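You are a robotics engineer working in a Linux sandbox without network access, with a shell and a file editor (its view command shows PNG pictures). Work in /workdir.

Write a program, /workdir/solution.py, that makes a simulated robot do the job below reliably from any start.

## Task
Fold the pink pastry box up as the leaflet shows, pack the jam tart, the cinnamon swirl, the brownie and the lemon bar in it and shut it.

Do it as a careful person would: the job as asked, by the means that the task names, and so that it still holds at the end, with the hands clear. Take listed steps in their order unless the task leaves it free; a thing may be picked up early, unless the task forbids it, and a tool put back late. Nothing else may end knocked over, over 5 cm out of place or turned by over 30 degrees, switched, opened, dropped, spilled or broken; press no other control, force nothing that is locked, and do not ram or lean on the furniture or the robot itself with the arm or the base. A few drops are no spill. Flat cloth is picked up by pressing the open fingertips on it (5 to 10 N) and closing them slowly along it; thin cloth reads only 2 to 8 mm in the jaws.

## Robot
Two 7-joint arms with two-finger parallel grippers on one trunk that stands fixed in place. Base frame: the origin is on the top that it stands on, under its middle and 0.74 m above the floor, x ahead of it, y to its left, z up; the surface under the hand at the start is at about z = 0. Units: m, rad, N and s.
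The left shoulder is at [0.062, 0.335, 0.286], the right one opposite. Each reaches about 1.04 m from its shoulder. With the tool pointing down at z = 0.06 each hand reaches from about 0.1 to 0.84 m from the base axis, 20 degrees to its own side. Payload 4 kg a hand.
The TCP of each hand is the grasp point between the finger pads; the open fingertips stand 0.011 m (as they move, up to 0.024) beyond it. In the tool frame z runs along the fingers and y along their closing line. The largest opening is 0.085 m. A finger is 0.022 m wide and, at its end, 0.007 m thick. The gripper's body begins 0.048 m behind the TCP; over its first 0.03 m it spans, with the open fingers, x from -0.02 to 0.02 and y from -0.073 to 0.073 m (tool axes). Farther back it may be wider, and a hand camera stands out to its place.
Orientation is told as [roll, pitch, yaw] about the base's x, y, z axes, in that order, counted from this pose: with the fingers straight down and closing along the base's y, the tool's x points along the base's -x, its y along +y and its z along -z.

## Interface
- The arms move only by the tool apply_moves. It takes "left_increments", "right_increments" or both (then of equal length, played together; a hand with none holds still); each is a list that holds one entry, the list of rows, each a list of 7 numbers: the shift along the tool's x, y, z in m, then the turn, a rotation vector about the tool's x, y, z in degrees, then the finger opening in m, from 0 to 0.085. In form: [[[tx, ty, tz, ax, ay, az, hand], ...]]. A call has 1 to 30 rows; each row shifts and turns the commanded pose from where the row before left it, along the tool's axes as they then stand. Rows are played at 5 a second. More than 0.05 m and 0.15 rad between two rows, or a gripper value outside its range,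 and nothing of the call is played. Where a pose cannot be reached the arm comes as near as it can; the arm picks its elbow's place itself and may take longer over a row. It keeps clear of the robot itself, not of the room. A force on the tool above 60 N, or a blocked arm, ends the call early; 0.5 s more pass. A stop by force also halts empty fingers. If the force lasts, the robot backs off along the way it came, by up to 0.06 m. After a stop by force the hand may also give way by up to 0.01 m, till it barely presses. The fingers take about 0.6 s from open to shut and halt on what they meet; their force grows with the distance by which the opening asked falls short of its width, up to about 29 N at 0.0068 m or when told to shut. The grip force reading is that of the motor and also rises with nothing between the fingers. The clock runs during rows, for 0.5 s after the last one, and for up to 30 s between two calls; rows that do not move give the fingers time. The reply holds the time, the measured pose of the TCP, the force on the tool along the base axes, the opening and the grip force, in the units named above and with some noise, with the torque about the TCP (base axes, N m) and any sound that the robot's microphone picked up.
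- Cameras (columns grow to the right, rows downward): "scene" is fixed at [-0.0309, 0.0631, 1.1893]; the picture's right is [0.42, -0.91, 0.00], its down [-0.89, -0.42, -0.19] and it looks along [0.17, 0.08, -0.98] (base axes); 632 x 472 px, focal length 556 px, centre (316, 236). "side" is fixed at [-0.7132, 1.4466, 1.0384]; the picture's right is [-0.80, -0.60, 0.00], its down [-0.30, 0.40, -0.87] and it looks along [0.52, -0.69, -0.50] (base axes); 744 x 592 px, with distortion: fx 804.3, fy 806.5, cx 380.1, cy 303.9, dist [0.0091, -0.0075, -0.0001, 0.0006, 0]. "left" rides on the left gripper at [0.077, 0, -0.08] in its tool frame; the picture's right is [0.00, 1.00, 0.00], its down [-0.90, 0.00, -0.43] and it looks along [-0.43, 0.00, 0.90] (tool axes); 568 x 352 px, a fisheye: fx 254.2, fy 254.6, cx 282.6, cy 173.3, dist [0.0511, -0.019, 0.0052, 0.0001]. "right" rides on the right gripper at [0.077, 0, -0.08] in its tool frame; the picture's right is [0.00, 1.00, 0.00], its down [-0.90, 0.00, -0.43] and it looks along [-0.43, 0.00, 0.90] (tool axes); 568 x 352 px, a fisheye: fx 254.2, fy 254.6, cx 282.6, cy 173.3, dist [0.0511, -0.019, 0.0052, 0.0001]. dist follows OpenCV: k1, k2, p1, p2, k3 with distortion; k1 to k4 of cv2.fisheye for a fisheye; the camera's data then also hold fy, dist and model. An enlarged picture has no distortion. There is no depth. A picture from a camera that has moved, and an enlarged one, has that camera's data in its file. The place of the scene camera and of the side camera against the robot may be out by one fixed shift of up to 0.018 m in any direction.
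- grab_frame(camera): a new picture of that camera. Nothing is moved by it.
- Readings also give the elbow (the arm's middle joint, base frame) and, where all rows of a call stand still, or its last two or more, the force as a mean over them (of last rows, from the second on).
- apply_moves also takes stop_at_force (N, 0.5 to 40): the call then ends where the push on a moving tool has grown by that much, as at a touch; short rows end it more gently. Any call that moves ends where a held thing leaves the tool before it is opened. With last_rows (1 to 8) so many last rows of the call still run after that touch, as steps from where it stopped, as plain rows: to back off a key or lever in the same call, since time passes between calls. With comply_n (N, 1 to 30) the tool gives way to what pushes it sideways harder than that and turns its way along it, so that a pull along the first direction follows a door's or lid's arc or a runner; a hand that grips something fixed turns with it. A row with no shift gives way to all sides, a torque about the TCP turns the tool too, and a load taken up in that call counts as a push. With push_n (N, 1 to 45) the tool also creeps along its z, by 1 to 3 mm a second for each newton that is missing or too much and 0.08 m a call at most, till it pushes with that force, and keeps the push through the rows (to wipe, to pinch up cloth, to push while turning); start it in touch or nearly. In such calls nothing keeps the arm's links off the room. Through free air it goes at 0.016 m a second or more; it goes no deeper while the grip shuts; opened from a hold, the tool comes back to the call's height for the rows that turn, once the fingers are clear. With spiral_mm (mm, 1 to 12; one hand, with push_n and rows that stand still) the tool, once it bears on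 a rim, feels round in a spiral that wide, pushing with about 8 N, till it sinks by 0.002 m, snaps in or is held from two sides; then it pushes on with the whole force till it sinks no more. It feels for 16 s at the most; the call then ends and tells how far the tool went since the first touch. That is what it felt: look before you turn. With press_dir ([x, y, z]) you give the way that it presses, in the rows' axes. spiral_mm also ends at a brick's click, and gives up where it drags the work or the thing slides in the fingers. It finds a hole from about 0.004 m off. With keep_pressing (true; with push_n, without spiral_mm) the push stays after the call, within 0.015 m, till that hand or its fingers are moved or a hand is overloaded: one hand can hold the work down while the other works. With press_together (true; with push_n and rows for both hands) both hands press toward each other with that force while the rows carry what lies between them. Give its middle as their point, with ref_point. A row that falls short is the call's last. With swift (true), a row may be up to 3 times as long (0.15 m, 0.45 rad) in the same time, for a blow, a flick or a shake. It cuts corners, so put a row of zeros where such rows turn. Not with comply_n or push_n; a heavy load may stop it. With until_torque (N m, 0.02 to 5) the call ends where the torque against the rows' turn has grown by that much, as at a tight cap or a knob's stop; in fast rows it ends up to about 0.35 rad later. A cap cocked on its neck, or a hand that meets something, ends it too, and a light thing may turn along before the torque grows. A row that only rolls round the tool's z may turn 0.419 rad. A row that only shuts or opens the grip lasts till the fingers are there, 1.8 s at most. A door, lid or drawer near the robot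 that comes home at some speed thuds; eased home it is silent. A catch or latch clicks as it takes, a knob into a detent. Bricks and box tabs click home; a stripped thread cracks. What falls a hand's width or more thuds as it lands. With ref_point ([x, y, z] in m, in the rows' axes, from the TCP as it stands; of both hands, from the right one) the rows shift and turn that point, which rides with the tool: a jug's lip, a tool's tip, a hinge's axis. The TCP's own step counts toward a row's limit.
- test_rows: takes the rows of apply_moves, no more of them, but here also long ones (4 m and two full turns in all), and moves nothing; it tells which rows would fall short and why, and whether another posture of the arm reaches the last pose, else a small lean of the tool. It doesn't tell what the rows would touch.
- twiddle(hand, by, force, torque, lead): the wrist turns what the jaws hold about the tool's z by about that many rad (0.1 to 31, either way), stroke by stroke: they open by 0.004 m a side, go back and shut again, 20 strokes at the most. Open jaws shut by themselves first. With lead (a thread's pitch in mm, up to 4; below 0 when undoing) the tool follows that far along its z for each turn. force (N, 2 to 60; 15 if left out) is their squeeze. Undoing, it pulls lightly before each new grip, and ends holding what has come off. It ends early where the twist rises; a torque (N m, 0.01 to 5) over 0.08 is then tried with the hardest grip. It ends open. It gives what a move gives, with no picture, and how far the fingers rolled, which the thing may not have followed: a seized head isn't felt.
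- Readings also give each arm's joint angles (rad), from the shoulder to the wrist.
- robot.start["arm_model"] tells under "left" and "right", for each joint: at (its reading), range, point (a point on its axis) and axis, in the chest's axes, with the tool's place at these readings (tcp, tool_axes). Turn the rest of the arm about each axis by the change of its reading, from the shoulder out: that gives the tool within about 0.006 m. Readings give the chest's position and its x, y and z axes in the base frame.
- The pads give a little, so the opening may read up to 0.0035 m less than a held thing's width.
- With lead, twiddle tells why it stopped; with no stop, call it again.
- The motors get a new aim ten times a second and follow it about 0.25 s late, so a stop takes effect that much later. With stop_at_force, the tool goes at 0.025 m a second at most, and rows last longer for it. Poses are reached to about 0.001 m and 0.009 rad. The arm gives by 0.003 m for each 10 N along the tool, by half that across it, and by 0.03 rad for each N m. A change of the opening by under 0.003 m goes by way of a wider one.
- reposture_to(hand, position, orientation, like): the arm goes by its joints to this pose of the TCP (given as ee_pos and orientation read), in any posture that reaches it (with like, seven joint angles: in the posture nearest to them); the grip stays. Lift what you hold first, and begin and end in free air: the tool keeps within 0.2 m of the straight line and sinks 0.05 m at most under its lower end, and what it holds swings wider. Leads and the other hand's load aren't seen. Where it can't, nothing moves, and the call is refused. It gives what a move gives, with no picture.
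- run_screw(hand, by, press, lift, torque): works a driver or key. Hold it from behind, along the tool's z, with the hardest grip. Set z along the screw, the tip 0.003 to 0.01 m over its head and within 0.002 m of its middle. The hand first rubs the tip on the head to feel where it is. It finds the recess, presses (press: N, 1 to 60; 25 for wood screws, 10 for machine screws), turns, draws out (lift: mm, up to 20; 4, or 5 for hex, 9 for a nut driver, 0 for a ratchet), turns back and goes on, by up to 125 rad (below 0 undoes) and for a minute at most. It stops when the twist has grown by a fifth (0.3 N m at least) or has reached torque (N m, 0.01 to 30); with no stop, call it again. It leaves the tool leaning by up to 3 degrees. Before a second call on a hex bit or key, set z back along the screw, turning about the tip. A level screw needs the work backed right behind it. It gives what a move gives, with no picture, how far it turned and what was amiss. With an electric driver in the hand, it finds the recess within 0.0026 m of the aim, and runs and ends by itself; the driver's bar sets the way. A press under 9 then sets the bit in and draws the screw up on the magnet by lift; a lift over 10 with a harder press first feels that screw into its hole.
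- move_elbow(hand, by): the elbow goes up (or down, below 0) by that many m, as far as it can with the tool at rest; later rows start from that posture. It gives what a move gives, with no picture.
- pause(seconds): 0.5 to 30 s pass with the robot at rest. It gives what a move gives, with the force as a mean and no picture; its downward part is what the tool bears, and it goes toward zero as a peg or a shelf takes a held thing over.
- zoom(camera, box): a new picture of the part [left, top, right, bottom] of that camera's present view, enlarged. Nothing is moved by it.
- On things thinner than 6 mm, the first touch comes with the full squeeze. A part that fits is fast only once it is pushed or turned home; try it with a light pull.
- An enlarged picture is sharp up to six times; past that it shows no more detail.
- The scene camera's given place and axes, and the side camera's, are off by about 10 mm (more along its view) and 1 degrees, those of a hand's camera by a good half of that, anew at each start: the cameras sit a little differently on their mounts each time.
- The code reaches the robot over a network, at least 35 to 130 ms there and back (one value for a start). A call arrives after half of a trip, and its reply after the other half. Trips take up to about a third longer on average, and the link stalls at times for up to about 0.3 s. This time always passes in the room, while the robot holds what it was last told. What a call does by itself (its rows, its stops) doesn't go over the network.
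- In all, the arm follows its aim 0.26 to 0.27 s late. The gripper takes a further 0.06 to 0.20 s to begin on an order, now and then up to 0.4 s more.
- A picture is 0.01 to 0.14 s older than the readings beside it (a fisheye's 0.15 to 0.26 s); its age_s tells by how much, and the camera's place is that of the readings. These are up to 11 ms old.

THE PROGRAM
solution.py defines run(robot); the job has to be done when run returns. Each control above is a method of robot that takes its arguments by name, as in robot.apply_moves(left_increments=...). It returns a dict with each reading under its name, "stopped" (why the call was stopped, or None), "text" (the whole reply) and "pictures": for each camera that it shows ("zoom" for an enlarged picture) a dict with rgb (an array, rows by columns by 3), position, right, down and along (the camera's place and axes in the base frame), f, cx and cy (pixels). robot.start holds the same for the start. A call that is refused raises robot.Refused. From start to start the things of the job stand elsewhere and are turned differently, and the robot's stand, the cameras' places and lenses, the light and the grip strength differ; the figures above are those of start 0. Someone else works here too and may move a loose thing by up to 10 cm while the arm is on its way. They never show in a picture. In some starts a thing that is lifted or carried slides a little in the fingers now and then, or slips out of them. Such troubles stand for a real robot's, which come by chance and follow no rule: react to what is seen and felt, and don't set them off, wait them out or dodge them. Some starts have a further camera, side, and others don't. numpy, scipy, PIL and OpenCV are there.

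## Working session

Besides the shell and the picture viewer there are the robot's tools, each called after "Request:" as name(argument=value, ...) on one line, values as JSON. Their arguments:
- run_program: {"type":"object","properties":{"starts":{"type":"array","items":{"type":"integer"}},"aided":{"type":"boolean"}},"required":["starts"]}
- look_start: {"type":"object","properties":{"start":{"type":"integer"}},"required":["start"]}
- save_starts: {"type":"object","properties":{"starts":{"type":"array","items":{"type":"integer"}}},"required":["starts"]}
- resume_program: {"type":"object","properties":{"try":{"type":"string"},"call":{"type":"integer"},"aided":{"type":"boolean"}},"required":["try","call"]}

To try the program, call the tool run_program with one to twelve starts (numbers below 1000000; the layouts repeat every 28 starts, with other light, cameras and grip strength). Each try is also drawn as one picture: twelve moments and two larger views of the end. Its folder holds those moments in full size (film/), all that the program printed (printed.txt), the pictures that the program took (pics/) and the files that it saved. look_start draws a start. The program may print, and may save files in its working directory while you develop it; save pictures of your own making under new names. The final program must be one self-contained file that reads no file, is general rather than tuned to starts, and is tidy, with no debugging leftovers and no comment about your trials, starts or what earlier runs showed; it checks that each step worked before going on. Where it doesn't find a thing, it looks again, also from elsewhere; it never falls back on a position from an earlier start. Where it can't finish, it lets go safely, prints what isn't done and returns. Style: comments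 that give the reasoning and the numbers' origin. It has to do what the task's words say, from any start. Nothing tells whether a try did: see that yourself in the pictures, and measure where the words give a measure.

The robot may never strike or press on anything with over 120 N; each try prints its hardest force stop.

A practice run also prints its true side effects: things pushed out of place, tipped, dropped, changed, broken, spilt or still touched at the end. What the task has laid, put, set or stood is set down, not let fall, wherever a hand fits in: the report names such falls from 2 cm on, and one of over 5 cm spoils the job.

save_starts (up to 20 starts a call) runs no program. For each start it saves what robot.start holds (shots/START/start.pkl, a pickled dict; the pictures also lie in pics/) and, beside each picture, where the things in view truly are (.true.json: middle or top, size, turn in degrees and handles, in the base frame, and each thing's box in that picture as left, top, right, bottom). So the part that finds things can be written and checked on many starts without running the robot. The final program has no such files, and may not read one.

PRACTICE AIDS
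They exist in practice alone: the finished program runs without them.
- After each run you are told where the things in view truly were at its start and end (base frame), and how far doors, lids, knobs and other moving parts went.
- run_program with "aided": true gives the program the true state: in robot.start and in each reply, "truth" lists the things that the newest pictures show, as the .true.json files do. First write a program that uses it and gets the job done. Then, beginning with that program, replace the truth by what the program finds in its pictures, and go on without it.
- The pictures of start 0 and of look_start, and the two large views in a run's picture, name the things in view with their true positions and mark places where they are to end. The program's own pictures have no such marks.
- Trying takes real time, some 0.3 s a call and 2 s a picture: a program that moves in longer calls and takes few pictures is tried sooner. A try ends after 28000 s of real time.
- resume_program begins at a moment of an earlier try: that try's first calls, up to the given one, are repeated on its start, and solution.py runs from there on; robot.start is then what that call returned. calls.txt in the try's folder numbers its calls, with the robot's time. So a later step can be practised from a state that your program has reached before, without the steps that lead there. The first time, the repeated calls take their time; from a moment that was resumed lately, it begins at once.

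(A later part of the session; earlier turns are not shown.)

View /tmp/v.png

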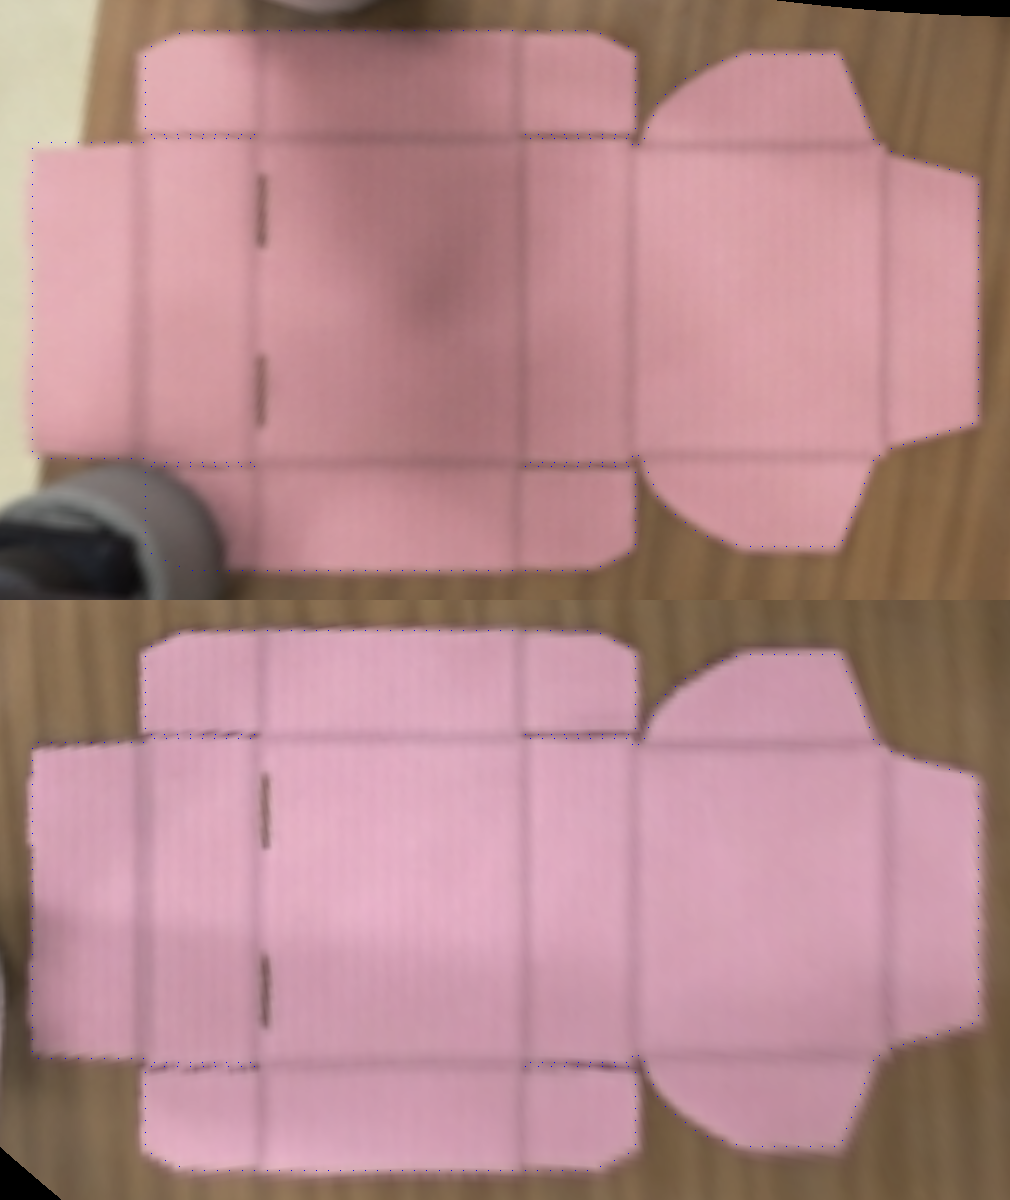

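```bash
cd /workdir; ls -la . src dev
```

```text
.:
total 52
drwxr-xr-x  9 agent agent  4096 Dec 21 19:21 .
drwxr-xr-x 22 root  root   4096 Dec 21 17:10 ..
drwxr-xr-x  2 agent agent  4096 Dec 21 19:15 __pycache__
drwxr-xr-x  2 agent agent  4096 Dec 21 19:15 dev
drwxr-xr-x  2 agent agent  4096 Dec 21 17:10 pics
drwxr-xr-x 35 agent agent  4096 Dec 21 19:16 runs
drwxr-xr-x 38 agent agent  4096 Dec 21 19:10 shots
-rw-r--r--  1 agent agent 11502 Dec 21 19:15 solution.py
drwxr-xr-x  2 agent agent  4096 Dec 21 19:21 src
drwxr-xr-x  3 agent agent  4096 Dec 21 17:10 start0

dev:
total 136
drwxr-xr-x 2 agent agent  4096 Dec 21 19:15 .
drwxr-xr-x 9 agent agent  4096 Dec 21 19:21 ..
-rw-r--r-- 1 agent agent  1382 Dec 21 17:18 e1.py
-rw-r--r-- 1 agent agent   554 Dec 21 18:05 e10.py
-rw-r--r-- 1 agent agent   759 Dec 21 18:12 e11.py
-rw-r--r-- 1 agent agent  1588 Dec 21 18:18 e12.py
-rw-r--r-- 1 agent agent  1080 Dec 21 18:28 e13.py
-rw-r--r-- 1 agent agent  1966 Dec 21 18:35 e14.py
-rw-r--r-- 1 agent agent  2198 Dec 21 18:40 e15.py
-rw-r--r-- 1 agent agent  3248 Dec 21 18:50 e16.py
-rw-r--r-- 1 agent agent  2732 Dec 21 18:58 e17.py
-rw-r--r-- 1 agent agent  1554 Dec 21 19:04 e18.py
-rw-r--r-- 1 agent agent   760 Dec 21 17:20 e2.py
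-rw-r--r-- 1 agent agent  1051 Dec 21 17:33 e3.py
-rw-r--r-- 1 agent agent   452 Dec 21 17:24 e3a.py
-rw-r--r-- 1 agent agent  1468 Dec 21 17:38 e4.py
-rw-r--r-- 1 agent agent  1122 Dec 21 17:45 e5.py
-rw-r--r-- 1 agent agent  1565 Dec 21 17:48 e6.py
-rw-r--r-- 1 agent agent   661 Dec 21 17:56 e7.py
-rw-r--r-- 1 agent agent   796 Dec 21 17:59 e8.py
-rw-r--r-- 1 agent agent   531 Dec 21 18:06 e9.py
-rwxr-xr-x 1 agent agent    44 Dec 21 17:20 last.sh
-rw-r--r-- 1 agent agent  1832 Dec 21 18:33 layout.py
-rw-r--r-- 1 agent agent  2062 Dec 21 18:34 layout2.py
-rw-r--r-- 1 agent agent  5295 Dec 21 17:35 lib0.py
-rw-r--r-- 1 agent agent 10695 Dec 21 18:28 lib1.py
-rwxr-xr-x 1 agent agent    83 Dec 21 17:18 mk.sh
-rw-r--r-- 1 agent agent   549 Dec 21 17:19 mont.py
-rw-r--r-- 1 agent agent   807 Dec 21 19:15 s1.py
-rwxr-xr-x 1 agent agent   322 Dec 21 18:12 show.sh
-rw-r--r-- 1 agent agent  1133 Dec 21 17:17 vis.py

src:
total 28
drwxr-xr-x 2 agent agent  4096 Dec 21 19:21 .
drwxr-xr-x 9 agent agent  4096 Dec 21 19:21 ..
-rw-r--r-- 1 agent agent  7481 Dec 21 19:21 a_geo.py
-rw-r--r-- 1 agent agent 11770 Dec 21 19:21 b_view.py
```

```bash
cd /workdir; cat src/a_geo.py src/b_view.py; cat /tmp/t1.py
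```

```text
"""Fold the pink pastry box as its leaflet shows, pack four pastries and shut it.

Lengths are in mm and angles in degrees, except where the robot's interface is called.

The box frame has its origin under the middle of the base panel, u to the right and v toward
the lid. Every fold is written in that frame, for a holder hand, which pins the box to the
table, and a worker hand. A planner finds a place on the table where both hands can do the
fold, and the box is slid there first. The hand cameras measure the box before and after
every fold.
"""
import itertools

import cv2
import numpy as np
from scipy import ndimage
from scipy.sparse import coo_matrix
from scipy.sparse.csgraph import dijkstra
from scipy.spatial.transform import Rotation


class Trouble(Exception):
    """Something went other than planned; the step in hand may be tried again."""


class GiveUp(Exception):
    """The job cannot be finished."""


# ---------------------------------------------------------------------------- geometry

UP = np.array([0.0, 0.0, 1.0])


def rotation(vector):
    """Matrices for rotation vectors given in degrees; any leading dimensions."""
    vector = np.asarray(vector, float)
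    flat = Rotation.from_rotvec(np.radians(vector.reshape(-1, 3))).as_matrix()
    return flat.reshape(vector.shape + (3,))


def heading(angle):
    """Unit vectors in the plane."""
    angle = np.radians(angle)
    return np.stack([np.cos(angle), np.sin(angle)], -1)


def bearing(vector):
    vector = np.asarray(vector)
    return np.degrees(np.arctan2(vector[..., 1], vector[..., 0]))


def wrap(angle):
    return (angle + 180) % 360 - 180


def length(vector):
    return np.linalg.norm(vector, axis=-1)


def turned(points, angle):
    """Points (x, y, ...) turned about the vertical; further columns are kept."""
    points = np.asarray(points, float)
    c, s = np.cos(np.radians(angle)), np.sin(np.radians(angle))
    x, y = points[..., 0], points[..., 1]
    out = np.empty(np.broadcast(x, c).shape + points.shape[-1:])
    out[...] = points
    out[..., 0], out[..., 1] = c * x - s * y, s * x + c * y
    return out


def placed(points, place):
    """Points of a frame that stands at place = (x, y, yaw), told in the base frame."""
    place = np.asarray(place, float)
    out = turned(points, place[..., 2])
    out[..., :2] += place[..., :2]
    return out


def local(points, place):
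    """The inverse of placed, for one place."""
    out = np.array(points, float)
    out[..., :2] -= place[:2]
    return turned(out, -place[2])


def rectangle(width, depth):
    return np.array([[-1, -1], [1, -1], [1, 1], [-1, 1]]) * [width / 2, depth / 2]


def along_outline(corners, spacing):
    """Evenly spaced points on the sides of a polygon, with the number of each one's side."""
    points, sides = [], []
    for side, (a, b) in enumerate(zip(corners, np.roll(corners, -1, 0))):
        count = max(1, int(length(b - a) / spacing))
        points.append(a + np.outer((np.arange(count) + 0.5) / count, b - a))
        sides += [side] * count
    return np.vstack(points), np.array(sides)


# ---------------------------------------------------------------------------- the box

CARD = 1.7
WALL = 54.0


def mirrored(corners):
    return [(-u, v) for u, v in corners]


def symmetric(right_half):
    """A panel from the corners of its right half; its first side is the crease."""
    return mirrored(right_half[:1]) + right_half + mirrored(right_half[:0:-1])


# The die cut, measured in rectified close-ups of the flat blank: name -> (the panel that it
# hangs on, its corners). Each outline begins with the crease. An angle of 0 is flat, 90 is
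# the leaflet's finished fold. Parents come before their children.
SIDE = [(81, -64.5), (81, 64.5), (135, 64.5), (135, -64.5)]
BACK_EAR = [(83, 64.5), (135, 64.5), (135, 102), (125, 122.5), (83, 122.5)]
FRONT_EAR = [(u, -v) for u, v in BACK_EAR]
WING = [(77.6, 126), (77.6, 243), (123, 225), (123, 177), (117, 155), (101, 135)]
PANELS = {
    "base": (None, symmetric([(81, -67), (81, 67)])),
    "right side": ("base", SIDE),
    "left side": ("base", mirrored(SIDE)),
    "right front ear": ("right side", FRONT_EAR),
    "left front ear": ("left side", mirrored(FRONT_EAR)),
    "front wall": ("base", symmetric([(81, -67), (81, -121)])),
    "wall top": ("front wall", symmetric([(79, -121), (79, -126)])),
    "inner wall": ("wall top", symmetric([(79, -126), (79, -179)])),
    "right back ear": ("right side", BACK_EAR),
    "left back ear": ("left side", mirrored(BACK_EAR)),
    "back wall": ("base", symmetric([(81, 67), (81, 121)])),
    "lid": ("back wall", symmetric([(77.6, 121), (77.6, 248)])),
    "right wing": ("lid", WING),
    "left wing": ("lid", mirrored(WING)),
    "flap": ("lid", symmetric([(75, 248), (61, 294)])),
}
NAMES = list(PANELS)
INDEX = {name: i for i, name in enumerate(NAMES)}


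class Panel:
    """One flat piece of the blank, with sample points along its border."""

    def __init__(self, name):
        parent, corners = PANELS[name]
        self.parent = INDEX.get(parent)
        self.corners = np.array([(u, v, CARD / 2) for u, v in corners])
        middle = self.corners.mean(0)
        sides = np.roll(self.corners, -1, 0) - self.corners
        sides /= length(sides)[:, None]
        normals = np.cross(sides, UP)
        self.normals = normals * np.sign(((self.corners - middle) * normals).sum(1))[:, None]
        # The axis is signed so that a positive angle lifts the panel off the table.
        self.axis = np.cross(UP, self.normals[0])
        self.border, side = along_outline(self.corners, 6)
        self.outward, self.tangent = self.normals[side], sides[side]
        self.cut = side > 0

    def covers(self, points, inset):
        return (((points[..., None, :] - self.corners) * self.normals).sum(-1) < -inset).all(-1)


PIECES = [Panel(name) for name in NAMES]
for piece, other in itertools.permutations(PIECES, 2):
    piece.cut &= ~other.covers(piece.border + 0.5 * piece.outward, 0)
OWNER = np.concatenate([np.full(len(p.border), i) for i, p in enumerate(PIECES)])
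BORDER, OUTWARD, TANGENT, CUT = (np.concatenate([getattr(p, key) for p in PIECES])
                                 for key in ("border", "outward", "tangent", "cut"))


def panel_frames(place, angles):
    """Rotation and shift that take each panel from the flat pattern to where it is."""
    turns = rotation([p.axis * a for p, a in zip(PIECES, angles)])
    spins, shifts = [rotation(UP * place[2]) @ turns[0]], [np.array([place[0], place[1], 0.0])]
    for piece, turn in zip(PIECES[1:], turns[1:]):
        spin, hinge = spins[piece.parent], piece.corners[0]
        spins.append(spin @ turn)
        shifts.append(shifts[piece.parent] + spin @ (hinge - turn @ hinge))
    return np.array(spins), np.array(shifts)


def border_points(place, angles):
    spins, shifts = panel_frames(place, angles)
    return np.einsum("nij,nj->ni", spins[OWNER], BORDER) + shifts[OWNER]


def first_hit(frames, eye, rays):
    """How far along each ray from eye the card is met, in ray lengths; inf where it is not."""
    nearest = np.full(len(rays), np.inf)
    for piece, spin, shift in zip(PIECES, *frames):
        start, way = (eye - shift) @ spin, rays @ spin
        reach = (CARD / 2 - start[2]) / np.where(abs(way[:, 2]) < 1e-9, 1e-9, way[:, 2])
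        hit = (reach > 0) & piece.covers(start + reach[:, None] * way, -0.3)
        nearest[hit] = np.minimum(nearest, reach)[hit]
    return nearest


# ---------------------------------------------------------------------------- pictures

def ramp(value, low, high):
    return np.clip((value - low) / (high - low), 0, 1)


class View:
    """A picture with its camera and with maps of the colours that matter."""

    # The table's wood as log(red / green) and log(blue / green) under white light. It fills
    # much of every picture, so it serves as the grey card that takes out the colour cast.
    WOOD = np.array([0.235, -0.33])

    def __init__(self, picture, mount=None):
        self.picture = picture
        self.mount = np.zeros(6) if mount is None else mount
        logs = np.log(np.asarray(picture["rgb"], np.float32)[..., :3] + 4)
        red, blue = logs[..., 0] - logs[..., 1], logs[..., 2] - logs[..., 1]
        light = logs.mean(-1)
        woody = (abs(red - self.WOOD[0]) < 0.15) & (abs(blue - self.WOOD[1]) < 0.17) & (light > 3.7)
        cast, self.level = np.zeros(2), 4.6
        if woody.mean() > 0.03:
            cast = np.array([np.median(red[woody]), np.median(blue[woody])]) - self.WOOD
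            self.level = np.median(light[woody])
        self.red, self.blue = red - np.float32(cast[0]), blue - np.float32(cast[1])
        self.light = light - np.float32(self.level)
        # Hues of nearly black pixels (the grippers, the lens's corners) are noise.
        lit = ramp(self.light, -1.1, -0.8)
        # red + blue is about 0 for wood and greys, 0.2 for glaring and 0.4 for plain pink.
        self.pink = ramp(self.red + self.blue, 0.03, 0.28) * ramp(self.blue, -0.12, -0.02) * lit
        self.wood = (ramp(self.red - self.blue, 0.3, 0.42) * ramp(self.red + self.blue, 0.16, 0.08)
                     * ramp(self.red, 0.08, 0.15) * ramp(self.blue, -0.62, -0.52) * lit)

    def pose(self, mount=None):
        """The camera's place and axes (rows), corrected by how it sits on its mount."""
        mount = self.mount if mount is None else mount
        axes = np.array([self.picture[key] for key in ("right", "down", "along")], float)
        return 1000 * np.asarray(self.picture["position"]) + mount[:3] @ axes, rotation(mount[3:]) @ axes

    def pixel(self, points, mount=None):
        """Array column and row of base frame points; far outside for points out of view."""
        eye, axes = self.pose(mount)
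        x, y, z = np.moveaxis((points - eye) @ axes.T, -1, 0)
        lens = self.picture
        off = np.hypot(x, y) + 1e-9
        angle = np.arctan2(off, z)
        k = np.append(lens.get("dist", []), np.zeros(5))
        if lens.get("model") == "fisheye":
            radius, seen = angle * np.polyval([k[3], k[2], k[1], k[0], 1], angle ** 2), angle < 1.08
        else:
            slope = np.tan(np.minimum(angle, 1))
            radius, seen = slope * np.polyval([k[4], k[1], k[0], 1], slope ** 2), angle < 0.8
        spot = np.stack([lens["cx"] - 0.5 + lens["f"] * radius * x / off,
                         lens["cy"] - 0.5 + lens.get("fy", lens["f"]) * radius * y / off], -1)
        return np.where(seen[..., None], spot, -1e3)

    def inside(self, spots, border=0):
        rows, columns = self.pink.shape
        return ((spots > border) & (spots < np.array([columns, rows]) - 1 - border)).all(-1)

    @staticmethod
    def sample(image, spots):
        return ndimage.map_coordinates(image, [spots[..., 1], spots[..., 0]], order=1)


class Map:
    """A grid of square cells on a level plane; rows run along x and columns along y."""

    def __init__(self, low, high, cell):
        self.low, self.cell = np.array(low, float), cell
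        axes = [np.arange(a, b, cell) for a, b in zip(low, high)]
        self.xy = np.stack(np.meshgrid(*axes, indexing="ij"), -1)

    def spots(self, view, height):
        return view.pixel(np.dstack([self.xy, np.full(self.xy.shape[:2], height)]))

    def drawn(self, polygons):
        image = np.zeros(self.xy.shape[:2], np.uint8)
        for corners in polygons:
            cells = (corners[:, :2] - self.low) / self.cell
            cv2.fillPoly(image, [np.round(16 * cells[:, ::-1]).astype(np.int32)], 1, shift=4)
        return image.astype(np.float32)

    def match(self, polygons, yaws, within, around, rim):
        """Best place (x, y, yaw) of a shape, and its two mean scores there: that of the image
        within, taken inside the shape, and of the image around, on a rim outside it."""
        half = self.cell * np.ceil((max(length(p[:, :2]).max() for p in polygons) + rim) / self.cell)
        stamp = Map((-half, -half), (half + self.cell / 2,) * 2, self.cell)
        best = (-np.inf,)
        for yaw in yaws:
            shape = stamp.drawn([turned(p, yaw) for p in polygons])
            ring = (ndimage.distance_transform_edt(shape == 0) * self.cell <= rim) - shape
            scores = [cv2.filter2D(image.astype(np.float32), -1, mask / mask.sum(),
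                                   borderType=cv2.BORDER_CONSTANT)
                      for image, mask in ((within, shape), (around, ring))]
            total = scores[0] + scores[1]
            at = np.unravel_index(total.argmax(), total.shape)
            if total[at] > best[0]:
                best = (total[at], np.append(self.xy[at], yaw), scores[0][at], scores[1][at])
        return best[1:]


class Tracker:
    """Kalman filter over the box's place, its fold angles and the two hand cameras' mounts.

    The card's cut edges show where pink ends: against the table, or at the grey corrugation
    of the edge itself. Since the blank's size is known, a few pictures from different hand
    poses also tell how the cameras sit, which the brief gives only to some 6 mm and 0.6 deg.
    """

    PLACE, FOLDS = slice(0, 3), slice(3, 3 + len(NAMES))
    MOUNT = {"left": slice(FOLDS.stop, FOLDS.stop + 6), "right": slice(FOLDS.stop + 6, FOLDS.stop + 12)}

    def __init__(self):
        self.state = np.zeros(self.MOUNT["right"].stop)
        self.cover = np.diag(np.square([10, 10, 3] + [0.01] * len(NAMES) + [6, 6, 8, 0.7, 0.7, 0.7] * 2))

    @property
    def place(self):
        return self.state[self.PLACE].copy()

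    @property
    def angles(self):
        return self.state[self.FOLDS].copy()

    def angle(self, name):
        return self.angles[INDEX[name]]

    def mount(self, side):
        """A live window on the state, so that pictures taken earlier profit as it improves."""
        return self.state[self.MOUNT[side]]

    def _reset(self, index, value, spread):
        self.state[index] = value
        self.cover[index, :] = self.cover[:, index] = 0
        self.cover[index, index] = spread ** 2

    def expect_place(self, place, spread):
        for index, sigma in enumerate((spread, spread, spread / 2)):
            self._reset(index, place[index], sigma)

    def expect_angle(self, name, angle, spread):
        self._reset(self.FOLDS.start + INDEX[name], angle, spread)

    def _spots(self, view, side, state, chosen, face):
        spins, shifts = panel_frames(state[self.PLACE], state[self.FOLDS])
        owner = OWNER[chosen]
        points = np.einsum("nij,nj->ni", spins[owner], BORDER[chosen] + face[:, None] * UP)
        return view.pixel(points + shifts[owner], state[self.MOUNT[side]])

    def _edges(self, view, side, state):
        """The border samples that should show as an end of pink: their numbers, the face of the
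        card that is turned to the camera, their pixels and outward normals in the picture."""
        mount = state[self.MOUNT[side]]
        frames = panel_frames(state[self.PLACE], state[self.FOLDS])
        spins, eye = frames[0][OWNER], view.pose(mount)[0]
        points, outward, tangent = (np.einsum("nij,nj->ni", spins, v) for v in (BORDER, OUTWARD, TANGENT))
        points += frames[1][OWNER]
        face = np.sign(((eye - points) * spins[:, :, 2]).sum(1)) * CARD / 2
        points += face[:, None] * spins[:, :, 2]
        rays = points - eye
        across = np.cross(rays, tangent)
        across *= (np.sign((across * outward).sum(1)) / (length(across) + 1e-9))[:, None]
        # About 3 pixels to either side, the model must show card within, and nothing nearer.
        aside = across * length(rays)[:, None] * 3 / view.picture["f"]
        within, beyond = (first_hit(frames, eye, rays + s * aside) for s in (-1, 1))
        clear = first_hit(frames, eye, rays) > 1 - 4 / length(rays)
        spots = view.pixel(points, mount)
        good = (clear & (abs(within - 1) < 0.08) & view.inside(spots, 6)
                & np.where(CUT, beyond > 1 + 6 / length(rays), np.isinf(beyond)))
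        normals = view.pixel(points + aside / 3, mount) - spots
        chosen = np.flatnonzero(good)
        return chosen, face[chosen], spots[chosen], (normals / (length(normals)[:, None] + 1e-9))[chosen]

    @staticmethod
    def _falls(view, spots, normals, reach):
        """Offset and strength of the clearest fall in pinkness near each spot."""
        steps = np.arange(-reach - 1.5, reach + 1.51, 0.5)
        lines = spots[:, None] + steps[:, None] * normals[:, None]
        sideways = normals[:, None, ::-1] * [1, -1]
        profile = sum(view.sample(view.pink, lines + s * sideways) for s in (-1.5, 0, 1.5)) / 3
        fall = profile[:, :-4] - profile[:, 4:]
        steps = steps[2:-2]
        peak = (fall * (1 - 0.3 * abs(steps) / reach))[:, 1:-1].argmax(1) + 1
        before, top, after = (fall[np.arange(len(fall)), peak + k] for k in (-1, 0, 1))
        shift = np.clip((after - before) / (2 * np.maximum(2 * top - before - after, 1e-3)), -1, 1)
        # A hand in front of the card also ends the pink, but with black.
        beyond = view.sample(view.light, spots + (steps[peak] + 3)[:, None] * normals)
        return steps[peak] + 0.5 * shift, top * (beyond > -1.0)

    def fit(self, view, side, reaches=(7, 4, 2.5, 2)):
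        """Take in one picture. Returns the share of the expected edges that were found where the
        model now has them, and leaves the estimate alone if that is too little to trust."""
        state, found, share = self.state.copy(), np.zeros(0, bool), 0.0
        prior = np.linalg.inv(self.cover)
        for reach in reaches:
            chosen, face, spots, normals = self._edges(view, side, state)
            if len(chosen) < 30:
                return 0.0
            offset, strength = self._falls(view, spots, normals, reach)
            slopes = np.zeros((len(chosen), len(state) + 1))
            for index in np.r_[:self.FOLDS.stop, self.MOUNT[side]]:
                moved = state.copy()
                moved[index] += 0.05
                slopes[:, index] = ((self._spots(view, side, moved, chosen, face) - spots) * normals).sum(1) / 0.05
            slopes[abs(slopes) > 100] = 0
            slopes[:, -1] = 1   # blur moves all edges outward alike, by a fraction of a pixel
            step = np.zeros(len(state) + 1)
            for scale in (reach / 2, reach / 3, max(reach / 5, 0.6)):
                miss = offset - slopes @ step
                # Neighbouring samples err together, so each counts as if good to 1.5 pixels.
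                weight = ramp(strength, 0.15, 0.4) / (1 + (miss / scale) ** 2) ** 2 / 1.5 ** 2
                known = slopes.T @ (weight[:, None] * slopes) + np.diag(np.append(0 * state, 4))
                known[:-1, :-1] += prior
                pull = slopes.T @ (weight * offset) + np.append(prior @ (self.state - state), 0)
                step = np.linalg.solve(known, pull)
            state += step[:-1]
            found = (strength > 0.2) & (abs(offset - slopes @ step) < 1)
            share = found.sum() / max(1, (view.sample(view.light, spots) > -0.9).sum())
        if found.sum() < 25 or share < 0.35:
            return 0.0
        self.state[:] = state
        self.cover = np.linalg.inv(known)[:-1, :-1]
        return share
import pickle,sys,time
exec(open('src/a_geo.py').read()+open('src/b_view.py').read())
np.set_printoptions(precision=2,suppress=True,linewidth=200)
tops=[]
for s in (0,1,2,3):
    out,th=pickle.load(open(f'runs/033_start{s}/data.pkl','rb'))
    T=Tracker();V=[(View(o[3],T.mount(o[0])),o[0]) for o in out]
    t0=time.time()
    M=Map((-200,-850),(800,800),5);ev=0;n=0
    for v,_ in V:
        sp=M.spots(v,1.7);p,w=v.sample(v.pink,sp),v.sample(v.wood,sp);ev=ev+p-w;n=n+p+w
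    ev=ev/(n+.3)
    pl,a,b=M.match([p.corners for p in PIECES],np.arange(-180,180,4),ev,-ev,25)
    tr=th['pink pastry box'];tr=np.r_[np.array(tr['centre'][:2])*1000,tr['yaw']]
    print(s,pl,a,b,tr,time.time()-t0)
    T.expect_place(pl,8)
    for v,sd in V:
        t0=time.time();sh=T.fit(v,sd,(9,6,4,2.5,2));print('  ',sd,round(sh,2),T.place-tr,T.mount('left'),T.mount('right'),round(time.time()-t0,2))
    if s in(0,2):
        G=Map((-150,-195),(150,310),.5);acc=[]
        for v,sd in V:
            P=placed(np.dstack([G.xy,np.full(G.xy.shape[:2],1.7)]),T.place);sp=v.pixel(P)
            acc.append((np.dstack([v.sample(v.picture['rgb'][...,k].astype('f4'),sp) for k in (2,1,0)]),v.sample(v.pink,sp).sum()))
        im=max(acc,key=lambda a:a[1])[0].astype('u1').copy()
        for p in BORDER[CUT]: im[int((p[0]+150)*2),int((p[1]+195)*2)]=(255,0,0)
        tops.append(im)
cv2.imwrite('/tmp/v.png',np.vstack(tops))
```

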